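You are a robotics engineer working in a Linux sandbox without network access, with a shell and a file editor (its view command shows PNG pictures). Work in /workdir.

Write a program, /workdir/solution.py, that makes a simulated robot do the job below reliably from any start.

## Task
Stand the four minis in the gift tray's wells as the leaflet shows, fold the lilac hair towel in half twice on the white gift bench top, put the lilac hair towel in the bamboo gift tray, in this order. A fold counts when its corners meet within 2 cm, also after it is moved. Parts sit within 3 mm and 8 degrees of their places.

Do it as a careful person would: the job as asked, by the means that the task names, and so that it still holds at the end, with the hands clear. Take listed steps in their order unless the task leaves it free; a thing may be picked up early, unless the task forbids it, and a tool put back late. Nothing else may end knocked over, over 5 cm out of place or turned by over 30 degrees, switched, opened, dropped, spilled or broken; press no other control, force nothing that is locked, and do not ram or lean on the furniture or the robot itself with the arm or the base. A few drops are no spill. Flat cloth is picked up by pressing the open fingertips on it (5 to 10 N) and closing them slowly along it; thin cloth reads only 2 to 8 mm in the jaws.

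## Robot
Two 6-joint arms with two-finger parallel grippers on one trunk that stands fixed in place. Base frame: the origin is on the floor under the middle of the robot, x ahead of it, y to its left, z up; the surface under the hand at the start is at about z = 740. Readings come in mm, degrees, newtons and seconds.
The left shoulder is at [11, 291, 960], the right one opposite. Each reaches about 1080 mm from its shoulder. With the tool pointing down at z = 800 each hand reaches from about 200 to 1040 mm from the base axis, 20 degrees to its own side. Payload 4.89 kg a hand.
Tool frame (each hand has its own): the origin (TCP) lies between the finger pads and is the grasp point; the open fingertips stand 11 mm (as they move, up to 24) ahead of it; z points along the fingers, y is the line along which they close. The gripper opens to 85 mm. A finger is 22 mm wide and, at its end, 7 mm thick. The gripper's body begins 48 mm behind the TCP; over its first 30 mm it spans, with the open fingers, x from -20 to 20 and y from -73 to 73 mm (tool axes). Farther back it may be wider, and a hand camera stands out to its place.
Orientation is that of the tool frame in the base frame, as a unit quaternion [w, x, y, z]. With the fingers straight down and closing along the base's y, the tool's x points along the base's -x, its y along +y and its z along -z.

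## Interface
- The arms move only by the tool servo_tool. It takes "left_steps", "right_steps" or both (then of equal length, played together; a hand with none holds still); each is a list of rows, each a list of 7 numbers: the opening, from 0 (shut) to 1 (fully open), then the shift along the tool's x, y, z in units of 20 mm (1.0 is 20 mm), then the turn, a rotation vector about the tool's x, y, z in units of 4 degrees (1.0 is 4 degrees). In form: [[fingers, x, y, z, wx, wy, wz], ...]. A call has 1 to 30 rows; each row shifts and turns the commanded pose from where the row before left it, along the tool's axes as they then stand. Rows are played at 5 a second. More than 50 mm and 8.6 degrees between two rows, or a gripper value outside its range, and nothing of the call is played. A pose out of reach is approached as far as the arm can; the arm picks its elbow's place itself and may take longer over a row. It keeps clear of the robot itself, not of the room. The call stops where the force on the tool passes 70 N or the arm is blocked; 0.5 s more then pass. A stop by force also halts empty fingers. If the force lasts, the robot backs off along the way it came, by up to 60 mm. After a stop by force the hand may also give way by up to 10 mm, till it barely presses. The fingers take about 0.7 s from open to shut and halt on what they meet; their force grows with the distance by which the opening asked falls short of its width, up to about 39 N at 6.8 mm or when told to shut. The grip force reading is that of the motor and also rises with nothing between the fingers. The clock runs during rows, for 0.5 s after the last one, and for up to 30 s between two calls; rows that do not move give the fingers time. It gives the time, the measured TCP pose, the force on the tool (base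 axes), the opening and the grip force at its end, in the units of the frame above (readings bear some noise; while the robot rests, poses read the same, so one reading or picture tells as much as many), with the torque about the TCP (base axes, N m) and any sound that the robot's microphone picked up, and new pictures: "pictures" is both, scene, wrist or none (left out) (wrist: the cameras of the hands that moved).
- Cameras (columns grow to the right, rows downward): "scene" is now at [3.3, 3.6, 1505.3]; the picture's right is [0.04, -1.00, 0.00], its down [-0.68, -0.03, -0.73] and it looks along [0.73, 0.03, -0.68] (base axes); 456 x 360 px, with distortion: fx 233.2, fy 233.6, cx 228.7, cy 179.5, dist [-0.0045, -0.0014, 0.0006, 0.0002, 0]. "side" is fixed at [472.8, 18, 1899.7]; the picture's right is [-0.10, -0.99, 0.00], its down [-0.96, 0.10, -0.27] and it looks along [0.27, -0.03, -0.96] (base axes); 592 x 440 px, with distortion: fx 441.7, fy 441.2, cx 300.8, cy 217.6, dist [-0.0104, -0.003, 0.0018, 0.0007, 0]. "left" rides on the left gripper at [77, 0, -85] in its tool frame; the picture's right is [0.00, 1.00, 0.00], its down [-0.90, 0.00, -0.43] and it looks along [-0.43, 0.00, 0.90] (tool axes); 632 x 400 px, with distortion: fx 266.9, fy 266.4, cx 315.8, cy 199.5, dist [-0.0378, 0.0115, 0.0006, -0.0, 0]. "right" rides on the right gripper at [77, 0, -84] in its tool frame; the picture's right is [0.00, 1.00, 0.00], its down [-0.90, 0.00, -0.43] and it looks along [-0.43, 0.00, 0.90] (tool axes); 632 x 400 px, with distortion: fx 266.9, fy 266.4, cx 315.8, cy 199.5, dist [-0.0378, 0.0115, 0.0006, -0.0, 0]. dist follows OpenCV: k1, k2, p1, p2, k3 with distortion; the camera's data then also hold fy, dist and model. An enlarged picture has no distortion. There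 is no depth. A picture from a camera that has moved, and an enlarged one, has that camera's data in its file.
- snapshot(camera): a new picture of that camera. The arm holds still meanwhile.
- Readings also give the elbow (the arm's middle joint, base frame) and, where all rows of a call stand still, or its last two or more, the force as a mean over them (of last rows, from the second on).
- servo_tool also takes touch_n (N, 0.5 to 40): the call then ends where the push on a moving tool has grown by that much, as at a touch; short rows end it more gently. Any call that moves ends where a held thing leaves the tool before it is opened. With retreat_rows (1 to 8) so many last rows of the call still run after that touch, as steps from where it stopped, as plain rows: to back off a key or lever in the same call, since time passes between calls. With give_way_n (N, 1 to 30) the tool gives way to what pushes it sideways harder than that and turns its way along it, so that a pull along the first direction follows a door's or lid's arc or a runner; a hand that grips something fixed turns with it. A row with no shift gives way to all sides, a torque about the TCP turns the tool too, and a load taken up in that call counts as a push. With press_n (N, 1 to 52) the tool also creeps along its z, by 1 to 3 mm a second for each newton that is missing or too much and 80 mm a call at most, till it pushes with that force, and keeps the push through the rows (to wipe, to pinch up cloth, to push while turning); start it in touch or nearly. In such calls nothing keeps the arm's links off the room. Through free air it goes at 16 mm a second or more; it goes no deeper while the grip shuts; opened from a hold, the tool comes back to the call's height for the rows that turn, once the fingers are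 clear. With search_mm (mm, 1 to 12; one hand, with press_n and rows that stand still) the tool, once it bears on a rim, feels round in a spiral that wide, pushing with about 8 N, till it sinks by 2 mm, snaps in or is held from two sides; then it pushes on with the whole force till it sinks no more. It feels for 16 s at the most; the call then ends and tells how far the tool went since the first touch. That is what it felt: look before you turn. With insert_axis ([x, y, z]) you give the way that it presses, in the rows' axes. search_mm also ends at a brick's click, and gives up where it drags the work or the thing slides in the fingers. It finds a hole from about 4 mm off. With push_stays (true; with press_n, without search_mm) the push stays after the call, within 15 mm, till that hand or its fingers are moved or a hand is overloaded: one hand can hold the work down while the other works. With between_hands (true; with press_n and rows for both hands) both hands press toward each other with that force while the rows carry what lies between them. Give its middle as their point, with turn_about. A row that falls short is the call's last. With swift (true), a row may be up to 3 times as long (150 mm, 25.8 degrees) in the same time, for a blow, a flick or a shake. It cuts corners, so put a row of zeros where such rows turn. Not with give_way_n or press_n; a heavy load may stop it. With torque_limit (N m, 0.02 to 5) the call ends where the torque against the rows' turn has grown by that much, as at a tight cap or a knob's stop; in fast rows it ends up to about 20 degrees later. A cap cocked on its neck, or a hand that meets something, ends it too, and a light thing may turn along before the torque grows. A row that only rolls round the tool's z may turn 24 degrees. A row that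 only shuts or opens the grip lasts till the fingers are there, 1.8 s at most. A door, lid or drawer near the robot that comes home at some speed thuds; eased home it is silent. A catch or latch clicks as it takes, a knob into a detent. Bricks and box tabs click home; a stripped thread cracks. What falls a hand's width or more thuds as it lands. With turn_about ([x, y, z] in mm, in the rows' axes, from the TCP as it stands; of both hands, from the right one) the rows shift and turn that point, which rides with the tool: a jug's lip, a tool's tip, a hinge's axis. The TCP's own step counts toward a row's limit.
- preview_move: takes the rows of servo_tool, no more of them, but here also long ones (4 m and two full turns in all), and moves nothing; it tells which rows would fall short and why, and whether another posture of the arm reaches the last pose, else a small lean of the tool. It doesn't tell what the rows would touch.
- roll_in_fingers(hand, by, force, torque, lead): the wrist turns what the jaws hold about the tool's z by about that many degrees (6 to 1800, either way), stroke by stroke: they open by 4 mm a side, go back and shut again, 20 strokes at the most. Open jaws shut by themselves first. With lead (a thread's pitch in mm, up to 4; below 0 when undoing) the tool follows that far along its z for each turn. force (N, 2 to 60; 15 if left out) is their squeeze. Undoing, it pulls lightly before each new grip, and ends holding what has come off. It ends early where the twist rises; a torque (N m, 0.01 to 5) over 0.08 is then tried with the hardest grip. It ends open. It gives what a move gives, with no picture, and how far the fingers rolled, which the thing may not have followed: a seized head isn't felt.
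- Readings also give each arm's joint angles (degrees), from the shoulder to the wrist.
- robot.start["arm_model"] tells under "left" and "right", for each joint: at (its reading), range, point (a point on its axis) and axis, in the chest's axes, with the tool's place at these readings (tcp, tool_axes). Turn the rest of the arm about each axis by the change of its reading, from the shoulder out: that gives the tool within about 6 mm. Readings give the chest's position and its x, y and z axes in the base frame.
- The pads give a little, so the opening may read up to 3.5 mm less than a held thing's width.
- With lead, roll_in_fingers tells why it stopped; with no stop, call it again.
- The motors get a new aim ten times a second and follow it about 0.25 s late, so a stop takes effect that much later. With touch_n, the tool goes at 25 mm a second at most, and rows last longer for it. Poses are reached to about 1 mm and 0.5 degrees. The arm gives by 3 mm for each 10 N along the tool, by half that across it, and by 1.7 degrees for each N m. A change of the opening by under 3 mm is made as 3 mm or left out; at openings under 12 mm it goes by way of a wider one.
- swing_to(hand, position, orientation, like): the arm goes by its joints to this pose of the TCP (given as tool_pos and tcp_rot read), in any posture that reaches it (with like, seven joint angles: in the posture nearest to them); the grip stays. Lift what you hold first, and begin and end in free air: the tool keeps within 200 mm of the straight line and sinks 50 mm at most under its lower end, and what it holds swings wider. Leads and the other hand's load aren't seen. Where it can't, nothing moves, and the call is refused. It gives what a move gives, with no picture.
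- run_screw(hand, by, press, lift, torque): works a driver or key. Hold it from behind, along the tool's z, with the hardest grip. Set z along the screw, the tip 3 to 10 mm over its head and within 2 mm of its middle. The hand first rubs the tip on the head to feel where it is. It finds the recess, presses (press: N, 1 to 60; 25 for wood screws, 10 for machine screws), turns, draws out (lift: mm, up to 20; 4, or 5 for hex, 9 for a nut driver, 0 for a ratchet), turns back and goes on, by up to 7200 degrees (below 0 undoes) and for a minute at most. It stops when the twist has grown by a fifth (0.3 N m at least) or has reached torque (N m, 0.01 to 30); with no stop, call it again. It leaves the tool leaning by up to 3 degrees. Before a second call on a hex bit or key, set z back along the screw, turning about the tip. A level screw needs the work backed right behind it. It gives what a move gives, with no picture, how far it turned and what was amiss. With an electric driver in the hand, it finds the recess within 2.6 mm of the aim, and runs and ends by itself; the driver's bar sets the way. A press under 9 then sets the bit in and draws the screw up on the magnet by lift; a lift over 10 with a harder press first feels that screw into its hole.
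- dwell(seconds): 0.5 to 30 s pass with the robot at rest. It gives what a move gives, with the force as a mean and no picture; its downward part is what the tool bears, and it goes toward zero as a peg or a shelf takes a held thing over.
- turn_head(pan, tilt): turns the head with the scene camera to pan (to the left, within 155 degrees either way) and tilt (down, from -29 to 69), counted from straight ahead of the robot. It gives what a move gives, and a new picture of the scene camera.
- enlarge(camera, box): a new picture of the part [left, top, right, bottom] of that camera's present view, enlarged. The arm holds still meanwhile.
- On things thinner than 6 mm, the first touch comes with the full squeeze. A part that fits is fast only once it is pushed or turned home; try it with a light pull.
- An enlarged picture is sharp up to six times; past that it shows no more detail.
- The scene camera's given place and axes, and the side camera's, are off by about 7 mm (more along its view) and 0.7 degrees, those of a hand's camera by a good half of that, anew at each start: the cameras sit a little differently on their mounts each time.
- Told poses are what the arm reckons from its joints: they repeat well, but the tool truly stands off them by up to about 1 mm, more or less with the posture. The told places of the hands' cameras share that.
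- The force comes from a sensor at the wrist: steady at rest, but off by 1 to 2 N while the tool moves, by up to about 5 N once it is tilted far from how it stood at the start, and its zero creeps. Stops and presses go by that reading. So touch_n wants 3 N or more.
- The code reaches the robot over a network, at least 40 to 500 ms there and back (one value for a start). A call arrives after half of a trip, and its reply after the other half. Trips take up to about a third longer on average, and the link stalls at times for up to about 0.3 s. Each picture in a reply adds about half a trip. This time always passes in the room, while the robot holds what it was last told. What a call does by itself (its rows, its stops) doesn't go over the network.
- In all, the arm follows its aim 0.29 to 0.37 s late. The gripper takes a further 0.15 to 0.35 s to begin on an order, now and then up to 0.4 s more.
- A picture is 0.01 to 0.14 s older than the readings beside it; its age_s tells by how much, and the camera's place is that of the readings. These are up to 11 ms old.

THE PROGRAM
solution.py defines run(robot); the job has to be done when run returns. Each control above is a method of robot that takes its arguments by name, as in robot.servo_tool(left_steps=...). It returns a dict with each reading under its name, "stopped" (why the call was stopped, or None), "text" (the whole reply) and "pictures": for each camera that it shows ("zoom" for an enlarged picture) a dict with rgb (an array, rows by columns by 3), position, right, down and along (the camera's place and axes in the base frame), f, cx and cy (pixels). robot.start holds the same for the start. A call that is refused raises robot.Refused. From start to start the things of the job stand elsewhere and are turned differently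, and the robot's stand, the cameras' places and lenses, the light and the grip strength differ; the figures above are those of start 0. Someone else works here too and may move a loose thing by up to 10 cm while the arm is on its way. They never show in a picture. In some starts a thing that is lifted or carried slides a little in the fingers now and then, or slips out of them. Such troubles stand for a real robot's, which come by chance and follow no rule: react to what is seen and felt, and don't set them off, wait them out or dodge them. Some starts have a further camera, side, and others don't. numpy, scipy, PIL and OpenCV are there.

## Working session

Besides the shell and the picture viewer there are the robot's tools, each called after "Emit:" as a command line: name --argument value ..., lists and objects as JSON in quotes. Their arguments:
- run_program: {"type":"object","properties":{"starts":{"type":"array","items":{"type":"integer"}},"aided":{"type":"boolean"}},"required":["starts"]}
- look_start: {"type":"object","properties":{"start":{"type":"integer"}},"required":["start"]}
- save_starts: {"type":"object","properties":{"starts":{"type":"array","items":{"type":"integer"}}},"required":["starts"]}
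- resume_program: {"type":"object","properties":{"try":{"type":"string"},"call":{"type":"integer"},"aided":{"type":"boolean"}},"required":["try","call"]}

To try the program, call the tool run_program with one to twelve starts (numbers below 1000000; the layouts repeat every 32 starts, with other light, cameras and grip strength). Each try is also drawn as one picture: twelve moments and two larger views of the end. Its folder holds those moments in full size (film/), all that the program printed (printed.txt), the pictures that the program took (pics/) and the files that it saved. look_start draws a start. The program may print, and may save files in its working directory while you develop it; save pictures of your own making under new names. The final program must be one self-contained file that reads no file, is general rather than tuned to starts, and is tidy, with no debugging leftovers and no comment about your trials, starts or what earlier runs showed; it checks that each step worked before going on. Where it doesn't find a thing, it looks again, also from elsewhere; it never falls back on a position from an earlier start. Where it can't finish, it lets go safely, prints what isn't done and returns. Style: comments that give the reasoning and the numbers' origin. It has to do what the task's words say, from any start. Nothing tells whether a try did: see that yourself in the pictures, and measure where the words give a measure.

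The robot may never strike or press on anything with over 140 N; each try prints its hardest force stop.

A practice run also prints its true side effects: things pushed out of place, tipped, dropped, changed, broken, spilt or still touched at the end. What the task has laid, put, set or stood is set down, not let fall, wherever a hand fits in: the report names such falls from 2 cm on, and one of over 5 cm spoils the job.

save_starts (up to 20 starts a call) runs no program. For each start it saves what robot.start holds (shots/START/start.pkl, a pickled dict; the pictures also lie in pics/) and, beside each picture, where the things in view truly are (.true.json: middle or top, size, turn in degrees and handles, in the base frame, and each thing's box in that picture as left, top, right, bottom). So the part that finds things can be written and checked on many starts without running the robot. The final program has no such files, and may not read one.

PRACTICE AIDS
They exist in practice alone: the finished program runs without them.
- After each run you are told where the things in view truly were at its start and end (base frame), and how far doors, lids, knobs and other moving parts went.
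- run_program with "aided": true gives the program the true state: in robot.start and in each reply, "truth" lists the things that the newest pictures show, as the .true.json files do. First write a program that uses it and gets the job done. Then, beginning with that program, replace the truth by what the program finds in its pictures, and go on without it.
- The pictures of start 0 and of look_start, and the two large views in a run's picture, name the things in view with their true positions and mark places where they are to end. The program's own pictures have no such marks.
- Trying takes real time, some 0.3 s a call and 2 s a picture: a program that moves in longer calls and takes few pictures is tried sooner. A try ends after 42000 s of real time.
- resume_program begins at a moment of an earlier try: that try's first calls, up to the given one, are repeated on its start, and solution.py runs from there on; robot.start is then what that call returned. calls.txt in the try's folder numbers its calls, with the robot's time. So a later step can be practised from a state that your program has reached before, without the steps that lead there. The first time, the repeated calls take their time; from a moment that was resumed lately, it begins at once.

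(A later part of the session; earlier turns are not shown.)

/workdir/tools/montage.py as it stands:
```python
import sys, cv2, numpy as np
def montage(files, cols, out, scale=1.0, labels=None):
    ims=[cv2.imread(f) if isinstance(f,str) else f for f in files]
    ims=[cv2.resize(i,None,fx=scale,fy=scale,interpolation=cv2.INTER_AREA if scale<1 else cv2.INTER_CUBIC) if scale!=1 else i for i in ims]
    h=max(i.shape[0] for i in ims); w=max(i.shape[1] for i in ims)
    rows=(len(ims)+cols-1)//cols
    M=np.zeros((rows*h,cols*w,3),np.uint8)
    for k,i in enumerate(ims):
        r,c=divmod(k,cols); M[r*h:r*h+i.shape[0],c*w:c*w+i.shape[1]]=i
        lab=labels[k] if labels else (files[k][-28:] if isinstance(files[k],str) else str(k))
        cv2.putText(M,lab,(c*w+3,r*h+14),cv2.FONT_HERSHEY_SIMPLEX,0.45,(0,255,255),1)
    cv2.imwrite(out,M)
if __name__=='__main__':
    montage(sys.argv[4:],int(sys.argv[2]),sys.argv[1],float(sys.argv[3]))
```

Emit:
run_program --starts '[0,2,14,16]' --aided true

```text
start 0: the program ran to its end; ended at 18 s after 6 calls; force stops 0; side effects: none; picture: runs/009_start0/film.png
truly, at the start (base frame, mm): bamboo gift tray middle [812.0, -181.0, 756.0], turned -92.0 degrees; green mini shampoo bottle middle [849.0, -475.0, 784.0], turned -121.0 degrees; orange mini conditioner bottle middle [667.0, -407.0, 784.0], turned -168.0 degrees; brown mini hair oil bottle middle [861.0, -395.0, 774.0], turned 31.0 degrees; pink mini hair mask jar middle [740.0, -463.0, 763.0], turned -19.0 degrees; lilac hair towel middle [841.0, 268.0, 743.0], its own corners [[627.0, 117.0, 743.0], [899.0, 12.0, 743.0], [1058.0, 420.0, 743.0], [779.0, 526.0, 745.0]], 99% lying open; white gift bench top top [910.0, 50.0, 740.0],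 turned -90.0 degrees; bamboo gift tray top [813.0, -149.0, 746.0], turned -92.0 degrees
truly, at the end (base frame, mm): bamboo gift tray middle [812.0, -181.0, 756.0], turned -92.0 degrees; green mini shampoo bottle middle [849.0, -475.0, 784.0], turned -121.0 degrees; orange mini conditioner bottle middle [667.0, -407.0, 784.0], turned -168.0 degrees; brown mini hair oil bottle middle [861.0, -395.0, 774.0], turned 31.0 degrees; pink mini hair mask jar middle [740.0, -463.0, 763.0], turned -19.0 degrees; lilac hair towel middle [726.0, 240.0, 743.0], its own corners [[579.0, 25.0, 738.0], [877.0, 26.0, 743.0], [882.0, 447.0, 743.0], [584.0, 463.0, 743.0]], 99% lying open; white gift bench top top [910.0, 50.0, 740.0], turned -90.0 degrees; bamboo gift tray top [813.0, -149.0, 746.0], turned -92.0 degrees

start 2: the program ran to its end; ended at 72 s after 23 calls; force stops 0; side effects: none; picture: runs/009_start2/film.png
truly, at the start (base frame, mm): bamboo gift tray middle [880.0, -323.0, 756.0], turned -179.0 degrees; green mini shampoo bottle middle [825.0, -618.0, 784.0], turned 72.0 degrees; orange mini conditioner bottle middle [753.0, -571.0, 784.0], turned -126.0 degrees; brown mini hair oil bottle middle [934.0, -572.0, 774.0], turned 178.0 degrees; pink mini hair mask jar middle [859.0, -541.0, 763.0], turned 100.0 degrees; lilac hair towel middle [880.0, 70.0, 743.0], its own corners [[698.0, -118.0, 743.0], [985.0, -171.0, 743.0], [1065.0, 260.0, 743.0], [771.0, 312.0, 745.0]], 99% lying open; white gift bench top top [960.0, -100.0, 740.0], turned -90.0 degrees; bamboo gift tray top [912.0, -323.0, 746.0], turned -179.0 degrees
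truly, at the end (base frame, mm): bamboo gift tray middle [880.0, -323.0, 756.0], turned -179.0 degrees; green mini shampoo bottle middle [825.0, -618.0, 784.0], turned 72.0 degrees; orange mini conditioner bottle middle [753.0, -571.0, 784.0], turned -126.0 degrees; brown mini hair oil bottle middle [934.0, -572.0, 774.0], turned 178.0 degrees; pink mini hair mask jar middle [859.0, -541.0, 763.0], turned 100.0 degrees; lilac hair towel middle [859.0, 341.0, 748.0], its own corners [[1049.0, 434.0, 743.0], [1063.0, 404.0, 743.0], [686.0, 443.0, 743.0], [680.0, 430.0, 754.0]], 48% lying open; white gift bench top top [960.0, -100.0, 740.0], turned -90.0 degrees; bamboo gift tray top [912.0, -323.0, 746.0], turned -179.0 degrees

start 14: the program ran to its end; ended at 17 s after 6 calls; force stops 0; side effects: none; picture: runs/009_start14/film.png
truly, at the start (base frame, mm): bamboo gift tray middle [788.0, -114.0, 756.0], turned -89.0 degrees; green mini shampoo bottle middle [852.0, -365.0, 784.0], turned 55.0 degrees; orange mini conditioner bottle middle [786.0, -411.0, 784.0], turned -116.0 degrees; brown mini hair oil bottle middle [741.0, -324.0, 774.0], turned 116.0 degrees; pink mini hair mask jar middle [673.0, -324.0, 763.0], turned -108.0 degrees; lilac hair towel middle [842.0, 342.0, 743.0], its own corners [[661.0, 153.0, 743.0], [948.0, 101.0, 743.0], [1027.0, 532.0, 743.0], [732.0, 583.0, 745.0]], 99% lying open; white gift bench top top [910.0, 100.0, 740.0], turned -90.0 degrees; bamboo gift tray top [787.0, -82.0, 746.0], turned -89.0 degrees
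truly, at the end (base frame, mm): bamboo gift tray middle [788.0, -114.0, 756.0], turned -89.0 degrees; green mini shampoo bottle middle [852.0, -365.0, 784.0], turned 55.0 degrees; orange mini conditioner bottle middle [786.0, -411.0, 784.0], turned -116.0 degrees; brown mini hair oil bottle middle [741.0, -324.0, 774.0], turned 116.0 degrees; pink mini hair mask jar middle [673.0, -324.0, 763.0], turned -108.0 degrees; lilac hair towel middle [726.0, 309.0, 743.0], its own corners [[586.0, 88.0, 740.0], [884.0, 101.0, 743.0], [875.0, 520.0, 743.0], [576.0, 527.0, 741.0]], 99% lying open; white gift bench top top [910.0, 100.0, 740.0], turned -90.0 degrees; bamboo gift tray top [787.0, -82.0, 746.0], turned -89.0 degrees

start 16: the program ran to its end; ended at 67 s after 23 calls; force stops 0; side effects: none; picture: runs/009_start16/film.png
truly, at the start (base frame, mm): bamboo gift tray middle [809.0, -225.0, 756.0], turned 90.0 degrees; green mini shampoo bottle middle [828.0, -513.0, 784.0], turned -34.0 degrees; orange mini conditioner bottle middle [693.0, -501.0, 784.0], turned 90.0 degrees; brown mini hair oil bottle middle [957.0, -425.0, 774.0], turned 5.0 degrees; pink mini hair mask jar middle [814.0, -429.0, 763.0], turned 78.0 degrees; lilac hair towel middle [859.0, 237.0, 743.0], its own corners [[689.0, 38.0, 743.0], [978.0, 3.0, 743.0], [1033.0, 438.0, 743.0], [736.0, 472.0, 745.0]], 99% lying open; white gift bench top top [960.0, 0.0, 740.0], turned -90.0 degrees; bamboo gift tray top [809.0, -257.0, 746.0], turned 90.0 degrees
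truly, at the end (base frame, mm): bamboo gift tray middle [809.0, -225.0, 756.0], turned 90.0 degrees; green mini shampoo bottle middle [828.0, -513.0, 784.0], turned -34.0 degrees; orange mini conditioner bottle middle [693.0, -501.0, 784.0], turned 90.0 degrees; brown mini hair oil bottle middle [957.0, -425.0, 774.0], turned 5.0 degrees; pink mini hair mask jar middle [814.0, -429.0, 763.0], turned 78.0 degrees; lilac hair towel middle [859.0, 371.0, 748.0], its own corners [[1059.0, 434.0, 751.0], [1062.0, 436.0, 743.0], [693.0, 487.0, 743.0], [694.0, 485.0, 750.0]], 48% lying open; white gift bench top top [960.0, 0.0, 740.0], turned -90.0 degrees; bamboo gift tray top [809.0, -257.0, 746.0], turned 90.0 degrees
```

```bash
cd /workdir; for s in 0 2 14 16; do echo == $s; grep -E "^(ERR|STOP|var|bite|L |grasped|row|.*short)" runs/009_start$s/log.txt | cut -c1-220; done;  python3 tools/montage.py scratch/m.png 8 0.52 $(for s in 0 2 14 16; do ls runs/009_start$s/pics/*zoom.png; done)
```

```text
== 0
STOP SHORT [array([575.74758749, 441.        , 754.99055824]), array([575.74758749,  47.        , 754.99055824])] t: 17.4
left hand out of reach, approached as far as the arm can: row 18 (row 18: the arm would meet the robot's body; short by 7.0 mm and 0.0 degrees)
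== 2
grasped t 25.4 real 108 | l [626.1, 428.2, 756.4] F[-0.8, -0.9, -1.0] w2.4 g44.9 | r [625.0, 38.0, 754.9] F[-1.4, 0.7, -0.7] w3.6 g44.9
bite 10.661165021495208
ERR1 [30. 14.  0.] [-14.   2.  10.]
var 110 84 -90
ERR1b [-14.  30.   0.] [ -6. -13.  11.]
grasped t 63.8 real 280 | l [625.3, 376.8, 755.0] F[-1.2, -0.7, -0.7] w0.0 g33.3
bite 35.583185436056546
STOP SHORT [array([1020.92549768,  359.35637387,  791.86852549])] t: 71.2
left hand out of reach, approached as far as the arm can: row 14 (row 14: joint 3 at its end (1 is at the shoulder); short by 25.0 mm and 2.0 degrees)
== 14
STOP SHORT [array([575.74758749, 505.        , 754.99055824]), array([575.74758749, 110.        , 754.99055824])] t: 17.1
left hand out of reach, approached as far as the arm can: row 18 (row 18: the arm would meet the robot's body; short by 13.0 mm and 1.0 degrees)
== 16
grasped t 20.8 real 83 | l [625.7, 430.3, 754.7] F[-1.6, -2.8, -4.9] w3.6 g22.0 | r [625.3, 34.5, 754.6] F[-2.1, 4.0, -1.6] w3.1 g22.1
bite 15.402700602186545
ERR1 [-3.  3.  9.] [-1. -2.  7.]
var 110 84 0
ERR1b [-3. -2.  8.] [ 1. -2.  7.]
grasped t 59.7 real 255 | l [625.4, 425.3, 756.1] F[-1.3, -2.6, -4.8] w0.0 g18.0
bite 45.84679752738384
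STOP SHORT [array([1015.16188559,  374.30984359,  791.86852549])] t: 66.6
left hand out of reach, approached as far as the arm can: row 14 (row 14: joint 3 at its end (1 is at the shoulder); short by 19.0 mm and 1.0 degrees)
```

View /workdir/scratch/m.png

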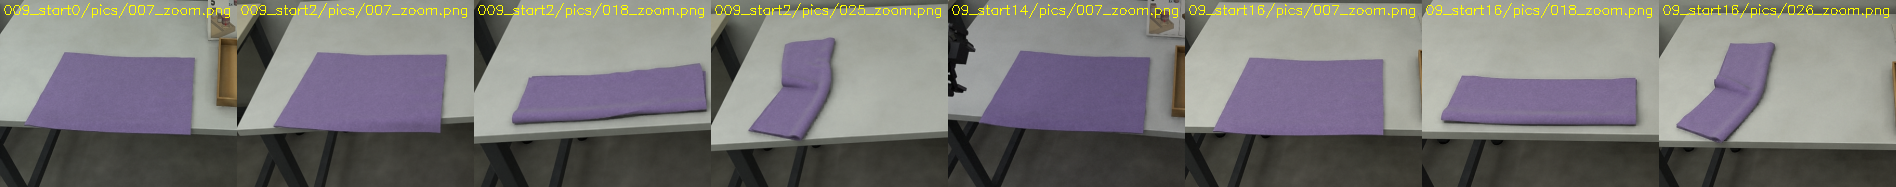

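```bash
cd /workdir && ls && ls dev tools runs | head -80 && cat dev/base.py && cat dev/e6.py
```

```text
dev
pics
runs
scratch
shots
solution.py
start0
tools
dev:
base.py
e1.py
e2.py
e3.py
e4.py
e5.py
e6.py

runs:
002_start0
003_start0
004_start0
004_start19
004_start3
004_start5
005_start0
005_start19
005_start3
005_start4
005_start5
005_start7
006_start0
006_start14
006_start16
006_start2
007_start16
008_start0
008_start14
008_start16
008_start2
009_start0
009_start14
009_start16
009_start2

tools:
montage.py
import numpy as np, cv2, time, pickle
from scipy.spatial.transform import Rotation as Rot
HANDS=('left','right'); T0=time.time()
UP=np.array([0,0,1.])
_print=print
def print(*a):
    with open('log.txt','a') as f: _print(*a,file=f)
def unit(v):
    v=np.asarray(v,float); return v/np.linalg.norm(v)
def rz(deg): return Rot.from_euler('z',deg,degrees=True).as_matrix()
DOWN=np.diag([-1.,1.,-1.])
def down(yaw=0., lean=0., toward=0.):
    ax=np.array([np.sin(np.radians(toward)),-np.cos(np.radians(toward)),0])
    return Rot.from_rotvec(ax*np.radians(lean)).as_matrix()@rz(yaw)@DOWN
def split(R):
    z=R[:,2]; ax=np.cross(-UP,z); n=np.linalg.norm(ax); w=ax/max(n,1e-9)*np.arctan2(n,-z[2])
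    M=Rot.from_rotvec(-w).as_matrix()@R@DOWN
    return np.degrees([w[0],w[1],np.arctan2(M[1,0],M[0,0])])
def join(a): return Rot.from_rotvec(np.radians([a[0],a[1],0])).as_matrix()@rz(a[2])@DOWN
def proj(p, X):
    d=np.asarray(X,float)-p['position']
    return np.array([p['cx']+p['f']*d@p['right']/(d@p['along']), p['cy']+p.get('fy',p['f'])*d@p['down']/(d@p['along'])])
class Rig:
    def __init__(s, robot):
        s.r=robot; s.last=dict(robot.start); s.open={h:min(85.,robot.start[h+'_width']) if robot.start[h+'_finger_force']<5 else 0. for h in HANDS}
        s.truth={}; s.pics={}; s.note(robot.start)
    def note(s, rep):
        s.last.update({k:v for k,v in rep.items()})
        for t in rep.get('truth') or []:
            s.truth[t['name']+('_top' if 'top' in t else '')]=t
        s.pics.update(rep.get('pictures') or {})
        return rep
    def pose(s,h):
        q=s.last[h+'_tcp_rot']
        return np.array(s.last[h+'_tool_pos'],float), Rot.from_quat([q[1],q[2],q[3],q[0]]).as_matrix()
    def play(s, paths, **kw):
        """paths: hand -> list of (p,R,open_mm), one a row"""
        n=len(next(iter(paths.values())))
        for i in range(0,n,30):
            args={}
            for h,path in paths.items():
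                p,R=s.pose(h); rows=[]
                for (q,Q,o) in path[i:i+30]:
                    rows.append([float(np.clip(o/85.,0,1)),*map(float,R.T@(q-p)/20),*map(float,np.degrees(Rot.from_matrix(R.T@Q).as_rotvec())/4)])
                    p,R=q,Q; s.open[h]=o
                args[h+'_steps']=rows
            rep=s.note(s.r.servo_tool(**args,**kw))
            if rep['stopped']: print('STOPPED',rep['stopped']); raise StopIteration
            if any(np.linalg.norm(s.pose(h)[0]-path[i:i+30][-1][0])>(15 if 'press_n' in kw else 6) for h,path in paths.items()):
                print('STOP SHORT',[path[i:i+30][-1][0] for path in paths.values()],rep['text']); raise StopIteration
        return rep
    def move(s, step=45., turn=7., **kw):
        goals={h:kw.pop(h) for h in HANDS if h in kw}
        goals={h:(g if isinstance(g,list) else [g]) for h,g in goals.items()}
        paths={h:[] for h in goals}; cur={h:(*s.pose(h),s.open[h]) for h in goals}
        for k in range(len(next(iter(goals.values())))):
            n=1; seg={}
            for h in goals:
                g=goals[h][k]; p,R,o=cur[h]
                q=np.asarray(g[0],float); Q=R if len(g)<2 or g[1] is None else g[1]; o2=o if len(g)<3 else g[2]
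                w=split(Q)-split(R)
                n=max(n,int(np.ceil(np.linalg.norm(q-p)/step)),int(np.ceil((np.linalg.norm(w)*1.0)/turn)))
                seg[h]=(p,R,q,w,o2); cur[h]=(q,Q,o2)
            for h,(p,R,q,w,o2) in seg.items():
                for i in range(1,n+1):
                    paths[h].append((p+(q-p)*i/n,join(split(R)+w*i/n),o2))
        return s.play(paths,**kw)
    def fingers(s, seqs, **kw):
        args={h+'_steps':[[o/85.,0,0,0,0,0,0] for o in seq] for h,seq in seqs.items()}
        for h in seqs: s.open[h]=seqs[h][-1]
        rep=s.note(s.r.servo_tool(**args,**kw))
        if rep['stopped']: print('STOPPED',rep['stopped'])
        return rep
    def snap(s,cam): return s.note(s.r.snapshot(camera=cam))['pictures'][cam]
    def zoom(s,cam,X,w):
        if cam not in s.pics or cam in HANDS: s.snap(cam)
        p=s.pics[cam]; X=np.asarray(X,float)
        u=proj(p,X); r=w*p['f']/((X-p['position'])@p['along']); H,W=p['rgb'].shape[:2]
        return s.note(s.r.enlarge(camera=cam, box=[int(max(0,u[0]-r)),int(max(0,u[1]-r*H/W)),int(min(W,u[0]+r)),int(min(H,u[1]+r*H/W))]))['pictures']['zoom']
    def say(s,tag,hands=HANDS):
        print(tag,'t',s.last['t'],'real',round(time.time()-T0),*[f"| {h[0]} {s.last[h+'_tool_pos']} F{s.last[h+'_contact_force']} w{s.last[h+'_width']} g{s.last[h+'_finger_force']}" for h in hands])
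    def towel(s):
        t=s.truth['lilac hair towel']; print('  towel',np.array(t['own_corners']).astype(int).tolist(),t['top_z'],t['lies_open'],{k:v for k,v in t.items() if k not in('name','corners','own_corners','top_z','lies_open','centre')}); return np.array(t['own_corners'])
def ang(v): return np.degrees(np.arctan2(v[1],v[0]))
def stretch(h,p,R):
    sg=1 if h=='left' else -1; z=R[:,2]; d=np.asarray(p)-242*z-[60,420*sg,960]
    a=np.arctan2(d[1],d[0])+sg*np.arcsin(min(1,134/np.hypot(*d[:2]))); f=np.array([np.cos(a),np.sin(a),0])
    w=d-100*unit(np.cross(z,np.cross(UP,f))); return np.hypot(w@f,w[2])
def leaned(h,p,yaw,toward=None,lim=800):
    if toward is None: toward=ang(np.asarray(p)-[60,420*(1 if h=='left' else -1),0])
    for l in range(0,66):
        R=down(yaw,l,toward)
        if stretch(h,np.asarray(p)-24*R[:,2],R)<lim: break
    return R
def tip(g,h): p,R=g.pose(h); return p+24*R[:,2]
def at(p,R,*o): return (np.asarray(p,float)-24*R[:,2],R,*o)
def pinch(g, spots, W, outer, z, press=7, follow=1.0):
    P={h:(e+d*(outer+W/2))*[1,1,0]+[0,0,z] - R[:,2]*22 for h,(e,d,R) in spots.items()}
    g.move(**{h:[(P[h]+[0,0,130],spots[h][2],W),(P[h],)] for h in spots})
    g.fingers({h:[W]*6 for h in spots},press_n=press)
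    n=int(W/5)
    g.play({h:[(g.pose(h)[0]+spots[h][1]*follow*W/2*min(i,n)/n,g.pose(h)[1],W*(1-min(i,n)/n)) for i in range(1,n+3)] for h in spots},press_n=press); g.say('pinched',spots)
X=np.array([1.,0,0]); Y=np.array([0,1.,0]); F=np.array([1.,1,0])
PARK={'left':([560,480,960],down(0)),'right':([520,-330,960],down(0))}
YAW={'left':-90,'right':90}
def rel(C,k=2): return np.round(C-C[k]).astype(int).tolist()
def slide(g,h,c,yaw,way,z=755,press=5):
    g.move(**{h:[(c*F+UP*880,down(yaw),85),(c*F+UP*(z+14),)]})
    g.fingers({h:[85]*9},press_n=press); g.say('pressed',[h])
    g.move(**{h:[(q*F+UP*g.pose(h)[0][2],down(y)) for q,y in way]},step=18,turn=6,press_n=press)
    g.say('slid',[h])
    g.move(**{h:[(g.pose(h)[0]+UP*90,),(PARK[h][0],down(YAW[h],30,0))]})
def edge_grasp(g,E,ys,z,pitch=22,W=65):
    R={h:down(YAW[h],90-pitch,0) for h in ys}; p={h:np.array([E-2,ys[h],z]) for h in ys}
    g.move(**{h:[at(p[h]-X*40+UP*100,down(YAW[h],55,0),W),at(p[h]-X*40,down(YAW[h],60,0)),at(p[h]-X*20,R[h]),at(p[h],R[h])] for h in ys},pictures='wrist')
    g.fingers({h:[40,20,0,0] for h in ys}); g.say('grasped',ys)
def fold(g,E,hands,near,far,L,crease):
    C=g.towel(); ym=C[near,1].mean(); wid=hands.pop('w')
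    edge_grasp(g,E,hands,746); C=g.towel()
    P={h:tip(g,h) for h in hands}; p=np.mean(list(P.values()),0)
    bite=np.linalg.norm((C[near].mean(0)-p)[[0,2]]); print('bite',bite)
    free=L/2-bite-crease
    q=np.array([E-free*0.66,p[1],745+free*0.72])
    def pair(way): return {h:[at(m+P[h]-p,down(YAW[h],l,0)) for m,l in way] for h in hands}
    g.move(**pair([(p+(q-p)*.3,55),(q,30)]),step=25); C0=C
    g.snap('scene'); C=g.towel()
    T=np.array([C[far,0].mean()-bite-2,p[1]+C[far,1].mean()-C0[near,1].mean(),762 if L==LL[0] else 768])
    g.move(**pair([(q+(T-q)*s+UP*L*0.2*np.sin(np.pi*s),30-36*s) for s in np.linspace(0,1,16)[1:]]),pictures='wrist'); g.say('over',hands); g.towel()
    g.fingers({h:[20,45] for h in hands})
    g.move(**{h:[(g.pose(h)[0]+[12,0,15],down(YAW[h])),(g.pose(h)[0]+[0,0,90],),(PARK[h][0],)] for h in hands})
    g.zoom('scene',[E+100,p[1],750],280); return g.towel()
def run(robot):
    try: run2(robot)
    except StopIteration: pass
def run2(robot):
    global LL
    g=Rig(robot)
    var=0; sub={841:0,880:1,842:2,859:3}[int(g.truth['lilac hair towel']['centre'][0])]
    E=g.truth['white gift bench top_top']['top'][0]-310; Yt=g.truth['bamboo gift tray']['centre'][1]+150; O=24
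    C=g.towel(); nr,fr,fl,nl=C; c=C.mean(0)
    u=unit((fr-nr+fl-nl)*F); a=ang(u); h='left'
    if var==0:
        LL=[295,440]; yc=max(Yt+270,230)
        slide(g,h,c-u*40,a,[(np.array([E-O+100,yc,0]),0)],746)
        g.zoom('scene',[E+100,yc,750],330); C=g.towel()
        C=fold(g,E,dict(left=C[3,1]-22,right=C[0,1]+22,w=0),[0,3],[1,2],295,15); print('ERR1',C[0]-C[1],C[3]-C[2])
        v=unit((C[2]-C[1])*F); c=(C[1]+C[2])/2-np.cross(v,UP)*72; a=ang(v)-90
        A,B,off=[(140,66,0),(110,84,-90),(140,66,-90),(110,84,0)][sub]; print('var',A,B,off)
        piv=c+v*(220-B); r=440-A-B; sh=E-O-4+B-piv[0]
        way=[(piv+X*sh*s-rz(a+(90-a)*s)@Y*r,a+(90-a)*s+off) for s in np.linspace(0,1,22)]
        slide(g,h,*way[0],way[1:],750)
        g.zoom('scene',[E+150,yc,750],330); C=g.towel(); print('ERR1b',C[0]-C[1],C[3]-C[2])
        C=fold(g,E,dict(left=C[2:,1].mean()-60,w=0),[2,3],[0,1],440,15); print('ERR2',rel(C,1))
        c=C[1]-[105,70,0]
        a=ang(C[1]-g.truth['lilac hair towel']['centre'])-34; print('a',a); Yp=Yt+130
        slide(g,h,c,90,[(c+X*20,90),(np.array([E+135,(c[1]+Yp)/2,0]),0),(np.array([E+125,Yp,0]),-90),(np.array([E-O+102,Yp,0]),-90)],755)
    else:
        LL=[440,295]; yc=Yt+290
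        slide(g,h,c,a,[(np.array([E+265,yc,0]),-90),(np.array([E-O+220,yc-60,0]),-90)],746)
        g.zoom('scene',[E+150,yc,750],330); C=g.towel()
        C=fold(g,E,dict(left=C[0,1]-22,right=C[1,1]+22,w=0),[0,1],[2,3],440,15); print('ERR1',C[0]-C[3],C[1]-C[2])
        v=unit((C[3]-C[2])*F); c=(C[3]+C[2])/2-np.cross(v,UP)*108; a=ang(v)-90
        slide(g,h,c,a,[(np.array([E+180,c[1],0]),a),(np.array([E+180,c[1],0]),-90),(np.array([E-O+148,c[1]-30,0]),-90)],750)
        g.zoom('scene',[E+150,yc,750],330); C=g.towel(); print('ERR1b',C[0]-C[3],C[1]-C[2])
        C=fold(g,E,dict(left=C[1:3,1].mean()+185,right=C[1:3,1].mean()+22,w=0),[1,2],[0,3],295,15); print('ERR2',rel(C,3))
        c=C[3]+[-70,105,0]
        slide(g,h,c,0,[(c+X*50,0),(c+X*50,-90),(np.array([E-O+105,min(c[1],150),0]),-90)],755)
    g.zoom('scene',[E+100,150,750],250); C=g.towel(); print('ERR2b',rel(C,1+2*var))
    h='right'; yaw=90; sd=-1 if var else 1
    edge_grasp(g,E,{h:C[:,1].mean()+60*sd},749); C=g.towel(); p=tip(g,h); L=195
    g.move(right=[at(p+[0,0,60],down(yaw,55,0)),at(p+[60,0,L+50],down(yaw,25,0))],step=25); g.say('lifted',[h])
    g.zoom('scene',tip(g,h)-[0,0,100],200); g.towel()
    tr=g.truth['bamboo gift tray_top']; c=np.array(tr['top']); ta=(tr['yaw']+90+45)%180-45; d=rz(ta)@X; c=c-np.cross(UP,d)*12*sd
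    def P(s,z,lean):
        q=c+d*s+UP*z; R=down(yaw+ta,lean,ta)
        for l in range(40):
            R2=down(0,l,ang(q-[60,-420,0]))@DOWN@R
            if stretch(h,q-24*R2[:,2],R2)<800: break
        return at(q,R2)
    g.move(right=[at(p+[60,-40,L+110],down(yaw,25,0)),P(100,L+110,25),P(130,L+30,25)],step=30); g.say('above',[h])
    g.zoom('scene',tip(g,h)-[0,0,100],200); g.towel()
    e=-80
    g.move(right=[P(100,L+5,25),P(60,L-30,25),P(15,L-75,28),P(e+35,65,32),P(e,22,35)],step=15,pictures='wrist'); g.say('laid',[h]); g.towel()
    g.fingers({h:[22,28]})
    g.move(right=[P(e-18,42,35),P(e-45,80,35),P(e-150,200,30)],step=20); g.say('out',[h])
    g.move(right=([550,-450,950],))
    g.zoom('scene',c,200); C=g.towel()
    print('ERR3',rel(C,1+2*var))
```

```bash
cd /workdir && cat runs/009_start2/log.txt | cut -c1-260; ls runs/009_start2/pics | grep png; cat dev/e4.py
```

```text
  towel [[698, -118, 743], [985, -171, 743], [1065, 260, 743], [771, 312, 745]] 752.0 0.99 {}
pressed t 5.9 real 21 | l [840.3, 78.7, 754.4] F[-0.9, 0.8, 4.5] w85.2 g0.0
slid t 9.2 real 46 | l [726.4, 229.6, 753.6] F[0.6, -1.9, 5.7] w86.1 g2.6
  towel [[623, 16, 713], [902, -12, 743], [946, 406, 743], [650, 451, 744]] 748.0 0.97 {}
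  towel [[623, 16, 713], [902, -12, 743], [946, 406, 743], [650, 451, 744]] 748.0 0.97 {}
grasped t 25.4 real 108 | l [626.1, 428.2, 756.4] F[-0.8, -0.9, -1.0] w2.4 g44.9 | r [625.0, 38.0, 754.9] F[-1.4, 0.7, -0.7] w3.6 g44.9
  towel [[648, 15, 730], [902, -12, 743], [944, 410, 743], [654, 445, 743]] 751.0 0.96 {}
bite 10.661165021495208
  towel [[562, 15, 817], [793, -14, 743], [834, 421, 743], [572, 449, 829]] 842.0 0.88 {}
over t 32.5 real 159 | l [803.5, 400.9, 786.5] F[-1.0, 0.2, 0.6] w2.4 g44.9 | r [803.3, 10.3, 784.8] F[-1.2, 0.3, 0.3] w3.3 g44.5
  towel [[785, -12, 756], [814, -19, 743], [827, 419, 743], [803, 422, 760]] 776.0 0.48 {}
  towel [[843, -5, 743], [813, -19, 743], [827, 419, 743], [813, 421, 753]] 758.0 0.51 {}
ERR1 [30. 14.  0.] [-14.   2.  10.]
var 110 84 -90
pressed t 46.5 real 212 | l [743.3, 92.6, 758.5] F[-0.6, 0.7, 4.5] w85.2 g0.1
slid t 52.8 real 257 | l [952.4, 337.8, 756.8] F[-0.1, -2.0, 5.1] w86.1 g2.1
  towel [[1049, 434, 743], [1063, 404, 743], [686, 443, 743], [680, 430, 754]] 781.0 0.48 {}
ERR1b [-14.  30.   0.] [ -6. -13.  11.]
  towel [[1049, 434, 743], [1063, 404, 743], [686, 443, 743], [680, 430, 754]] 781.0 0.48 {}
grasped t 63.8 real 280 | l [625.3, 376.8, 755.0] F[-1.2, -0.7, -0.7] w0.0 g33.3
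  towel [[1049, 434, 743], [1063, 404, 743], [686, 443, 743], [680, 430, 754]] 781.0 0.48 {}
bite 35.583185436056546
  towel [[1049, 434, 743], [1063, 404, 743], [686, 443, 743], [680, 430, 754]] 781.0 0.48 {}
STOP SHORT [array([1020.92549768,  359.35637387,  791.86852549])] t: 71.2
left_tool_pos: [967.0, 361.3, 829.1]
left_tcp_rot: [-0.012, 0.707, 0.707, -0.014]
left_contact_force: [-0.2, 0.3, 0.1]
left_ft_torque: [-0.04, -0.03, 0.0]
left_width: 0.0
left_finger_force: 32.9
left_joint angles: [-4.8, 79.4, 0.0, 5.3, 82.6, 90.0, -94.7]
left_elbow: [476.9, 448.2, 1038.1]
left hand out of reach, approached as far as the arm can: row 14 (row 14: joint 3 at its end (1 is at the shoulder); short by 25.0 mm and 2.0 degrees)
right_tool_pos: [519.3, -329.0, 960.9]
right_tcp_rot: [-0.001, -0.706, 0.708, 0.0]
right_contact_force: [0.0, -0.3, -0.2]
right_ft_torque: [0.03, 0.0, 0.0]
right_width: 45.3
right_finger_force: 0.0
right_joint angles: [-5.4, 0.2, 0.0, 117.4, 117.6, 90.1, -95.3]
right_elbow: [62.1, -413.0, 1385.1]
left joints allow a turn about the tool's z of: [80.0, -270.0]
chest position: [-0.1, 0.1, 960.1]
chest axes: [[1.0, 0.0, 0.0], [0.0, 1.0, 0.0001], [0.0, -0.0001, 1.0]]
head pan, tilt: [-4.2, 38.2]
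000_left.png
000_right.png
000_scene.png
000_side.png
007_zoom.png
008_left.png
008_right.png
013_scene.png
014_left.png
014_right.png
018_zoom.png
025_zoom.png
026_left.png
031_scene.png
032_left.png
X=np.array([1.,0,0]); Y=np.array([0,1.,0])
def fold1(g,W,over,zrel,back):
    C=g.towel(); nr,fr,fl,nl=C
    u=unit((fr-nr+fl-nl)*[1,1,0]); v=np.cross(UP,u); y0=ang(u)+90
    pinch(g,{'left':(nl-v*18,u,down(y0)),'right':(nr+v*18,u,down(y0))},W,3,749)
    E=g.truth['white gift bench top_top']['top'][0]-300
    Y0=max(g.truth['bamboo gift tray']['centre'][1]+370,200)
    span=np.linalg.norm(tip(g,'left')-tip(g,'right')); m0=(tip(g,'left')+tip(g,'right'))/2
    def pair(way):
        out={}
        for h,sg in zip(HANDS,(1,-1)):
            out[h]=[]
            for m,yaw in way:
                p=m+rz(yaw)@X*sg*span/2
                out[h].append(at(p,leaned(h,p,yaw,0 if h=='left' else None)))
        return out
    xm=E-over+220; hang=295-W-3
    m1=np.array([m0[0]+30,m0[1],740+hang+25]); m2=np.array([xm,Y0+75,740+hang+20])
    way=[(m0+(m1-m0)*s,y0) for s in (0.05,.15,.3,.45,.6,.75,.9,1)]+[(m1+(m2-m1)*s,y0*(1-s)) for s in np.linspace(0,1,16)[1:]]
    g.move(**pair(way)); g.say('turned'); g.zoom('scene',m2-[0,0,130],350); g.towel()
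    way=[(np.array([xm,Y0+dy,740+z]),0) for dy,z in [(55,hang+10),(30,hang-5),(5,hang-20),(-20,hang-38),(-45,hang-56),(-70,hang-75),(-95,hang-95),(-120,hang-115),(-140,hang-135),(-130,hang-150)]]
    g.move(**pair(way),pictures='wrist'); g.say('laid'); g.zoom('scene',[xm,Y0-70,760],300); C=g.towel()
    mid=(C[1]+C[2])/2; a=unit((C[2]-C[1])*[1,1,0]); b=np.cross(UP,a)
    S=way[-1][0]; T=(mid-b*back)*[1,1,0]+[0,0,zrel]
    way=[(S+(T-S)*[np.sin(t),np.sin(t),1-np.cos(t)],ang(a)*np.sin(t)) for t in np.linspace(0,np.pi/2,9)[1:]]
    g.move(**pair(way),pictures='wrist'); g.say('over'); g.towel()
    g.fingers({h:[15,30,45] for h in HANDS})
    g.move(left=[(g.pose('left')[0]+[-20,0,80],),([600,450,950],down(0))],right=[(g.pose('right')[0]+[0,0,80],),([500,-250,950],down(0))])
    g.zoom('scene',[xm-60,Y0-70,740],280); C=g.towel()
    print('ERR1',np.round([(C[0]-C[1])@a,(C[0]-C[1])@b,(C[3]-C[2])@a,(C[3]-C[2])@b]))
    return E,a,b
def edge_grasp(g,h,E,y,z,yaw,pitch=25,W=65):
    R=down(yaw,90-pitch,0); p=np.array([E-3,y,z])
    g.move(**{h:[at(p-X*70+UP*100,R,W),at(p-X*60,R)]},pictures='wrist')
    g.move(**{h:at(p,R)},step=20,pictures='wrist')
    g.fingers({h:[45,30,15,0,0]},pictures='wrist'); g.say('grasped',[h])
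def run(robot):
    g=Rig(robot)
    var={841:0,880:1,842:2,859:3,845:4,810:5}[int(g.truth['lilac hair towel']['centre'][0])]
    W,over,zrel,back=[(40,32,756,38),(40,32,762,38),(40,38,756,38),(34,32,756,32),(34,38,762,32),(40,28,752,38)][var]
    print('variant',W,over,zrel,back)
    E,a,b=fold1(g,W,over,zrel,back); C=g.towel()
    h='left'; yaw=-90
    edge_grasp(g,h,E,(C[0,1]+C[1,1])/2-65,747,yaw); C=g.towel()
    p=tip(g,h); bite=np.linalg.norm(((C[0]+C[1])/2-p)[[0,2]]); side=(C[0,1]+C[1,1])/2-p[1]; print('bite',bite,side)
    free=220+over-bite
    q=np.array([E-free*0.64,p[1]-a[1]/a[0]*150,745+free*0.72])
    g.move(left=[at(p+[-50,0,40],down(yaw,55,0)),at(q,down(yaw,25,0))],step=25); g.say('pulled',[h])
    g.zoom('scene',[E+50,p[1],780],280); C=g.towel()
    far=(C[2]+C[3])/2; T=np.array([far[0]-bite-5,far[1]-side,768])
    way=[at(q+(T-q)*s+UP*95*np.sin(np.pi*s)**1.0,down(yaw,25-40*s,0)) for s in np.linspace(0,1,18)[1:]]
    g.move(left=way,pictures='wrist'); g.say('over',[h]); g.towel()
    g.fingers({h:[15,30,45]})
    g.move(left=[(g.pose(h)[0]+[30,0,15],),(g.pose(h)[0]+[20,0,90],down(yaw)),([600,450,950],down(-45))])
    g.zoom('scene',[E+80,p[1],750],200); C=g.towel()
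    print('ERR2',np.round(C-C[2]).tolist())
    h='right'; yaw=90
    edge_grasp(g,h,E,p[1]-5,752,yaw); C=g.towel(); p=tip(g,h)
    L=C[:,0].mean()-p[0]; print('L',L)
    g.move(right=[at(p+[10,0,60],down(yaw,50,0)),at(p+[80,0,L+30],down(yaw,15,0))],step=25); g.say('lifted',[h])
    g.zoom('scene',tip(g,h)-[0,0,100],200); g.towel()
    tr=g.truth['bamboo gift tray_top']; c=np.array(tr['top']); ta=(tr['yaw']+90+45)%180-45; d=rz(ta)@X
    def P(s,z,lean): return at(c+d*s+UP*z,down(yaw+ta,lean,ta))
    g.move(right=[at(p+[60,-40,L+100],down(yaw,15,0)),P(110,L+100,25),P(140,L+15,25)],step=30); g.say('above',[h])
    g.zoom('scene',tip(g,h)-[0,0,100],200); g.towel()
    e=110-L
    g.move(right=[P(100,L-5,25),P(60,L-35,25),P(10,L-80,30),P(e+35,65,38),P(e,25,42),P(e-8,18,42)],step=15,pictures='wrist'); g.say('laid',[h])
    g.zoom('scene',c,200); g.towel()
    g.fingers({h:[25,35]})
    g.move(right=[P(e-25,40,42),P(e-60,80,42),P(e-150,200,30)],step=15); g.say('out',[h])
    g.move(right=([550,-450,950],))
    g.zoom('scene',c,200); C=g.towel()
    print('ERR3',np.round(C-C[2]).tolist())
```

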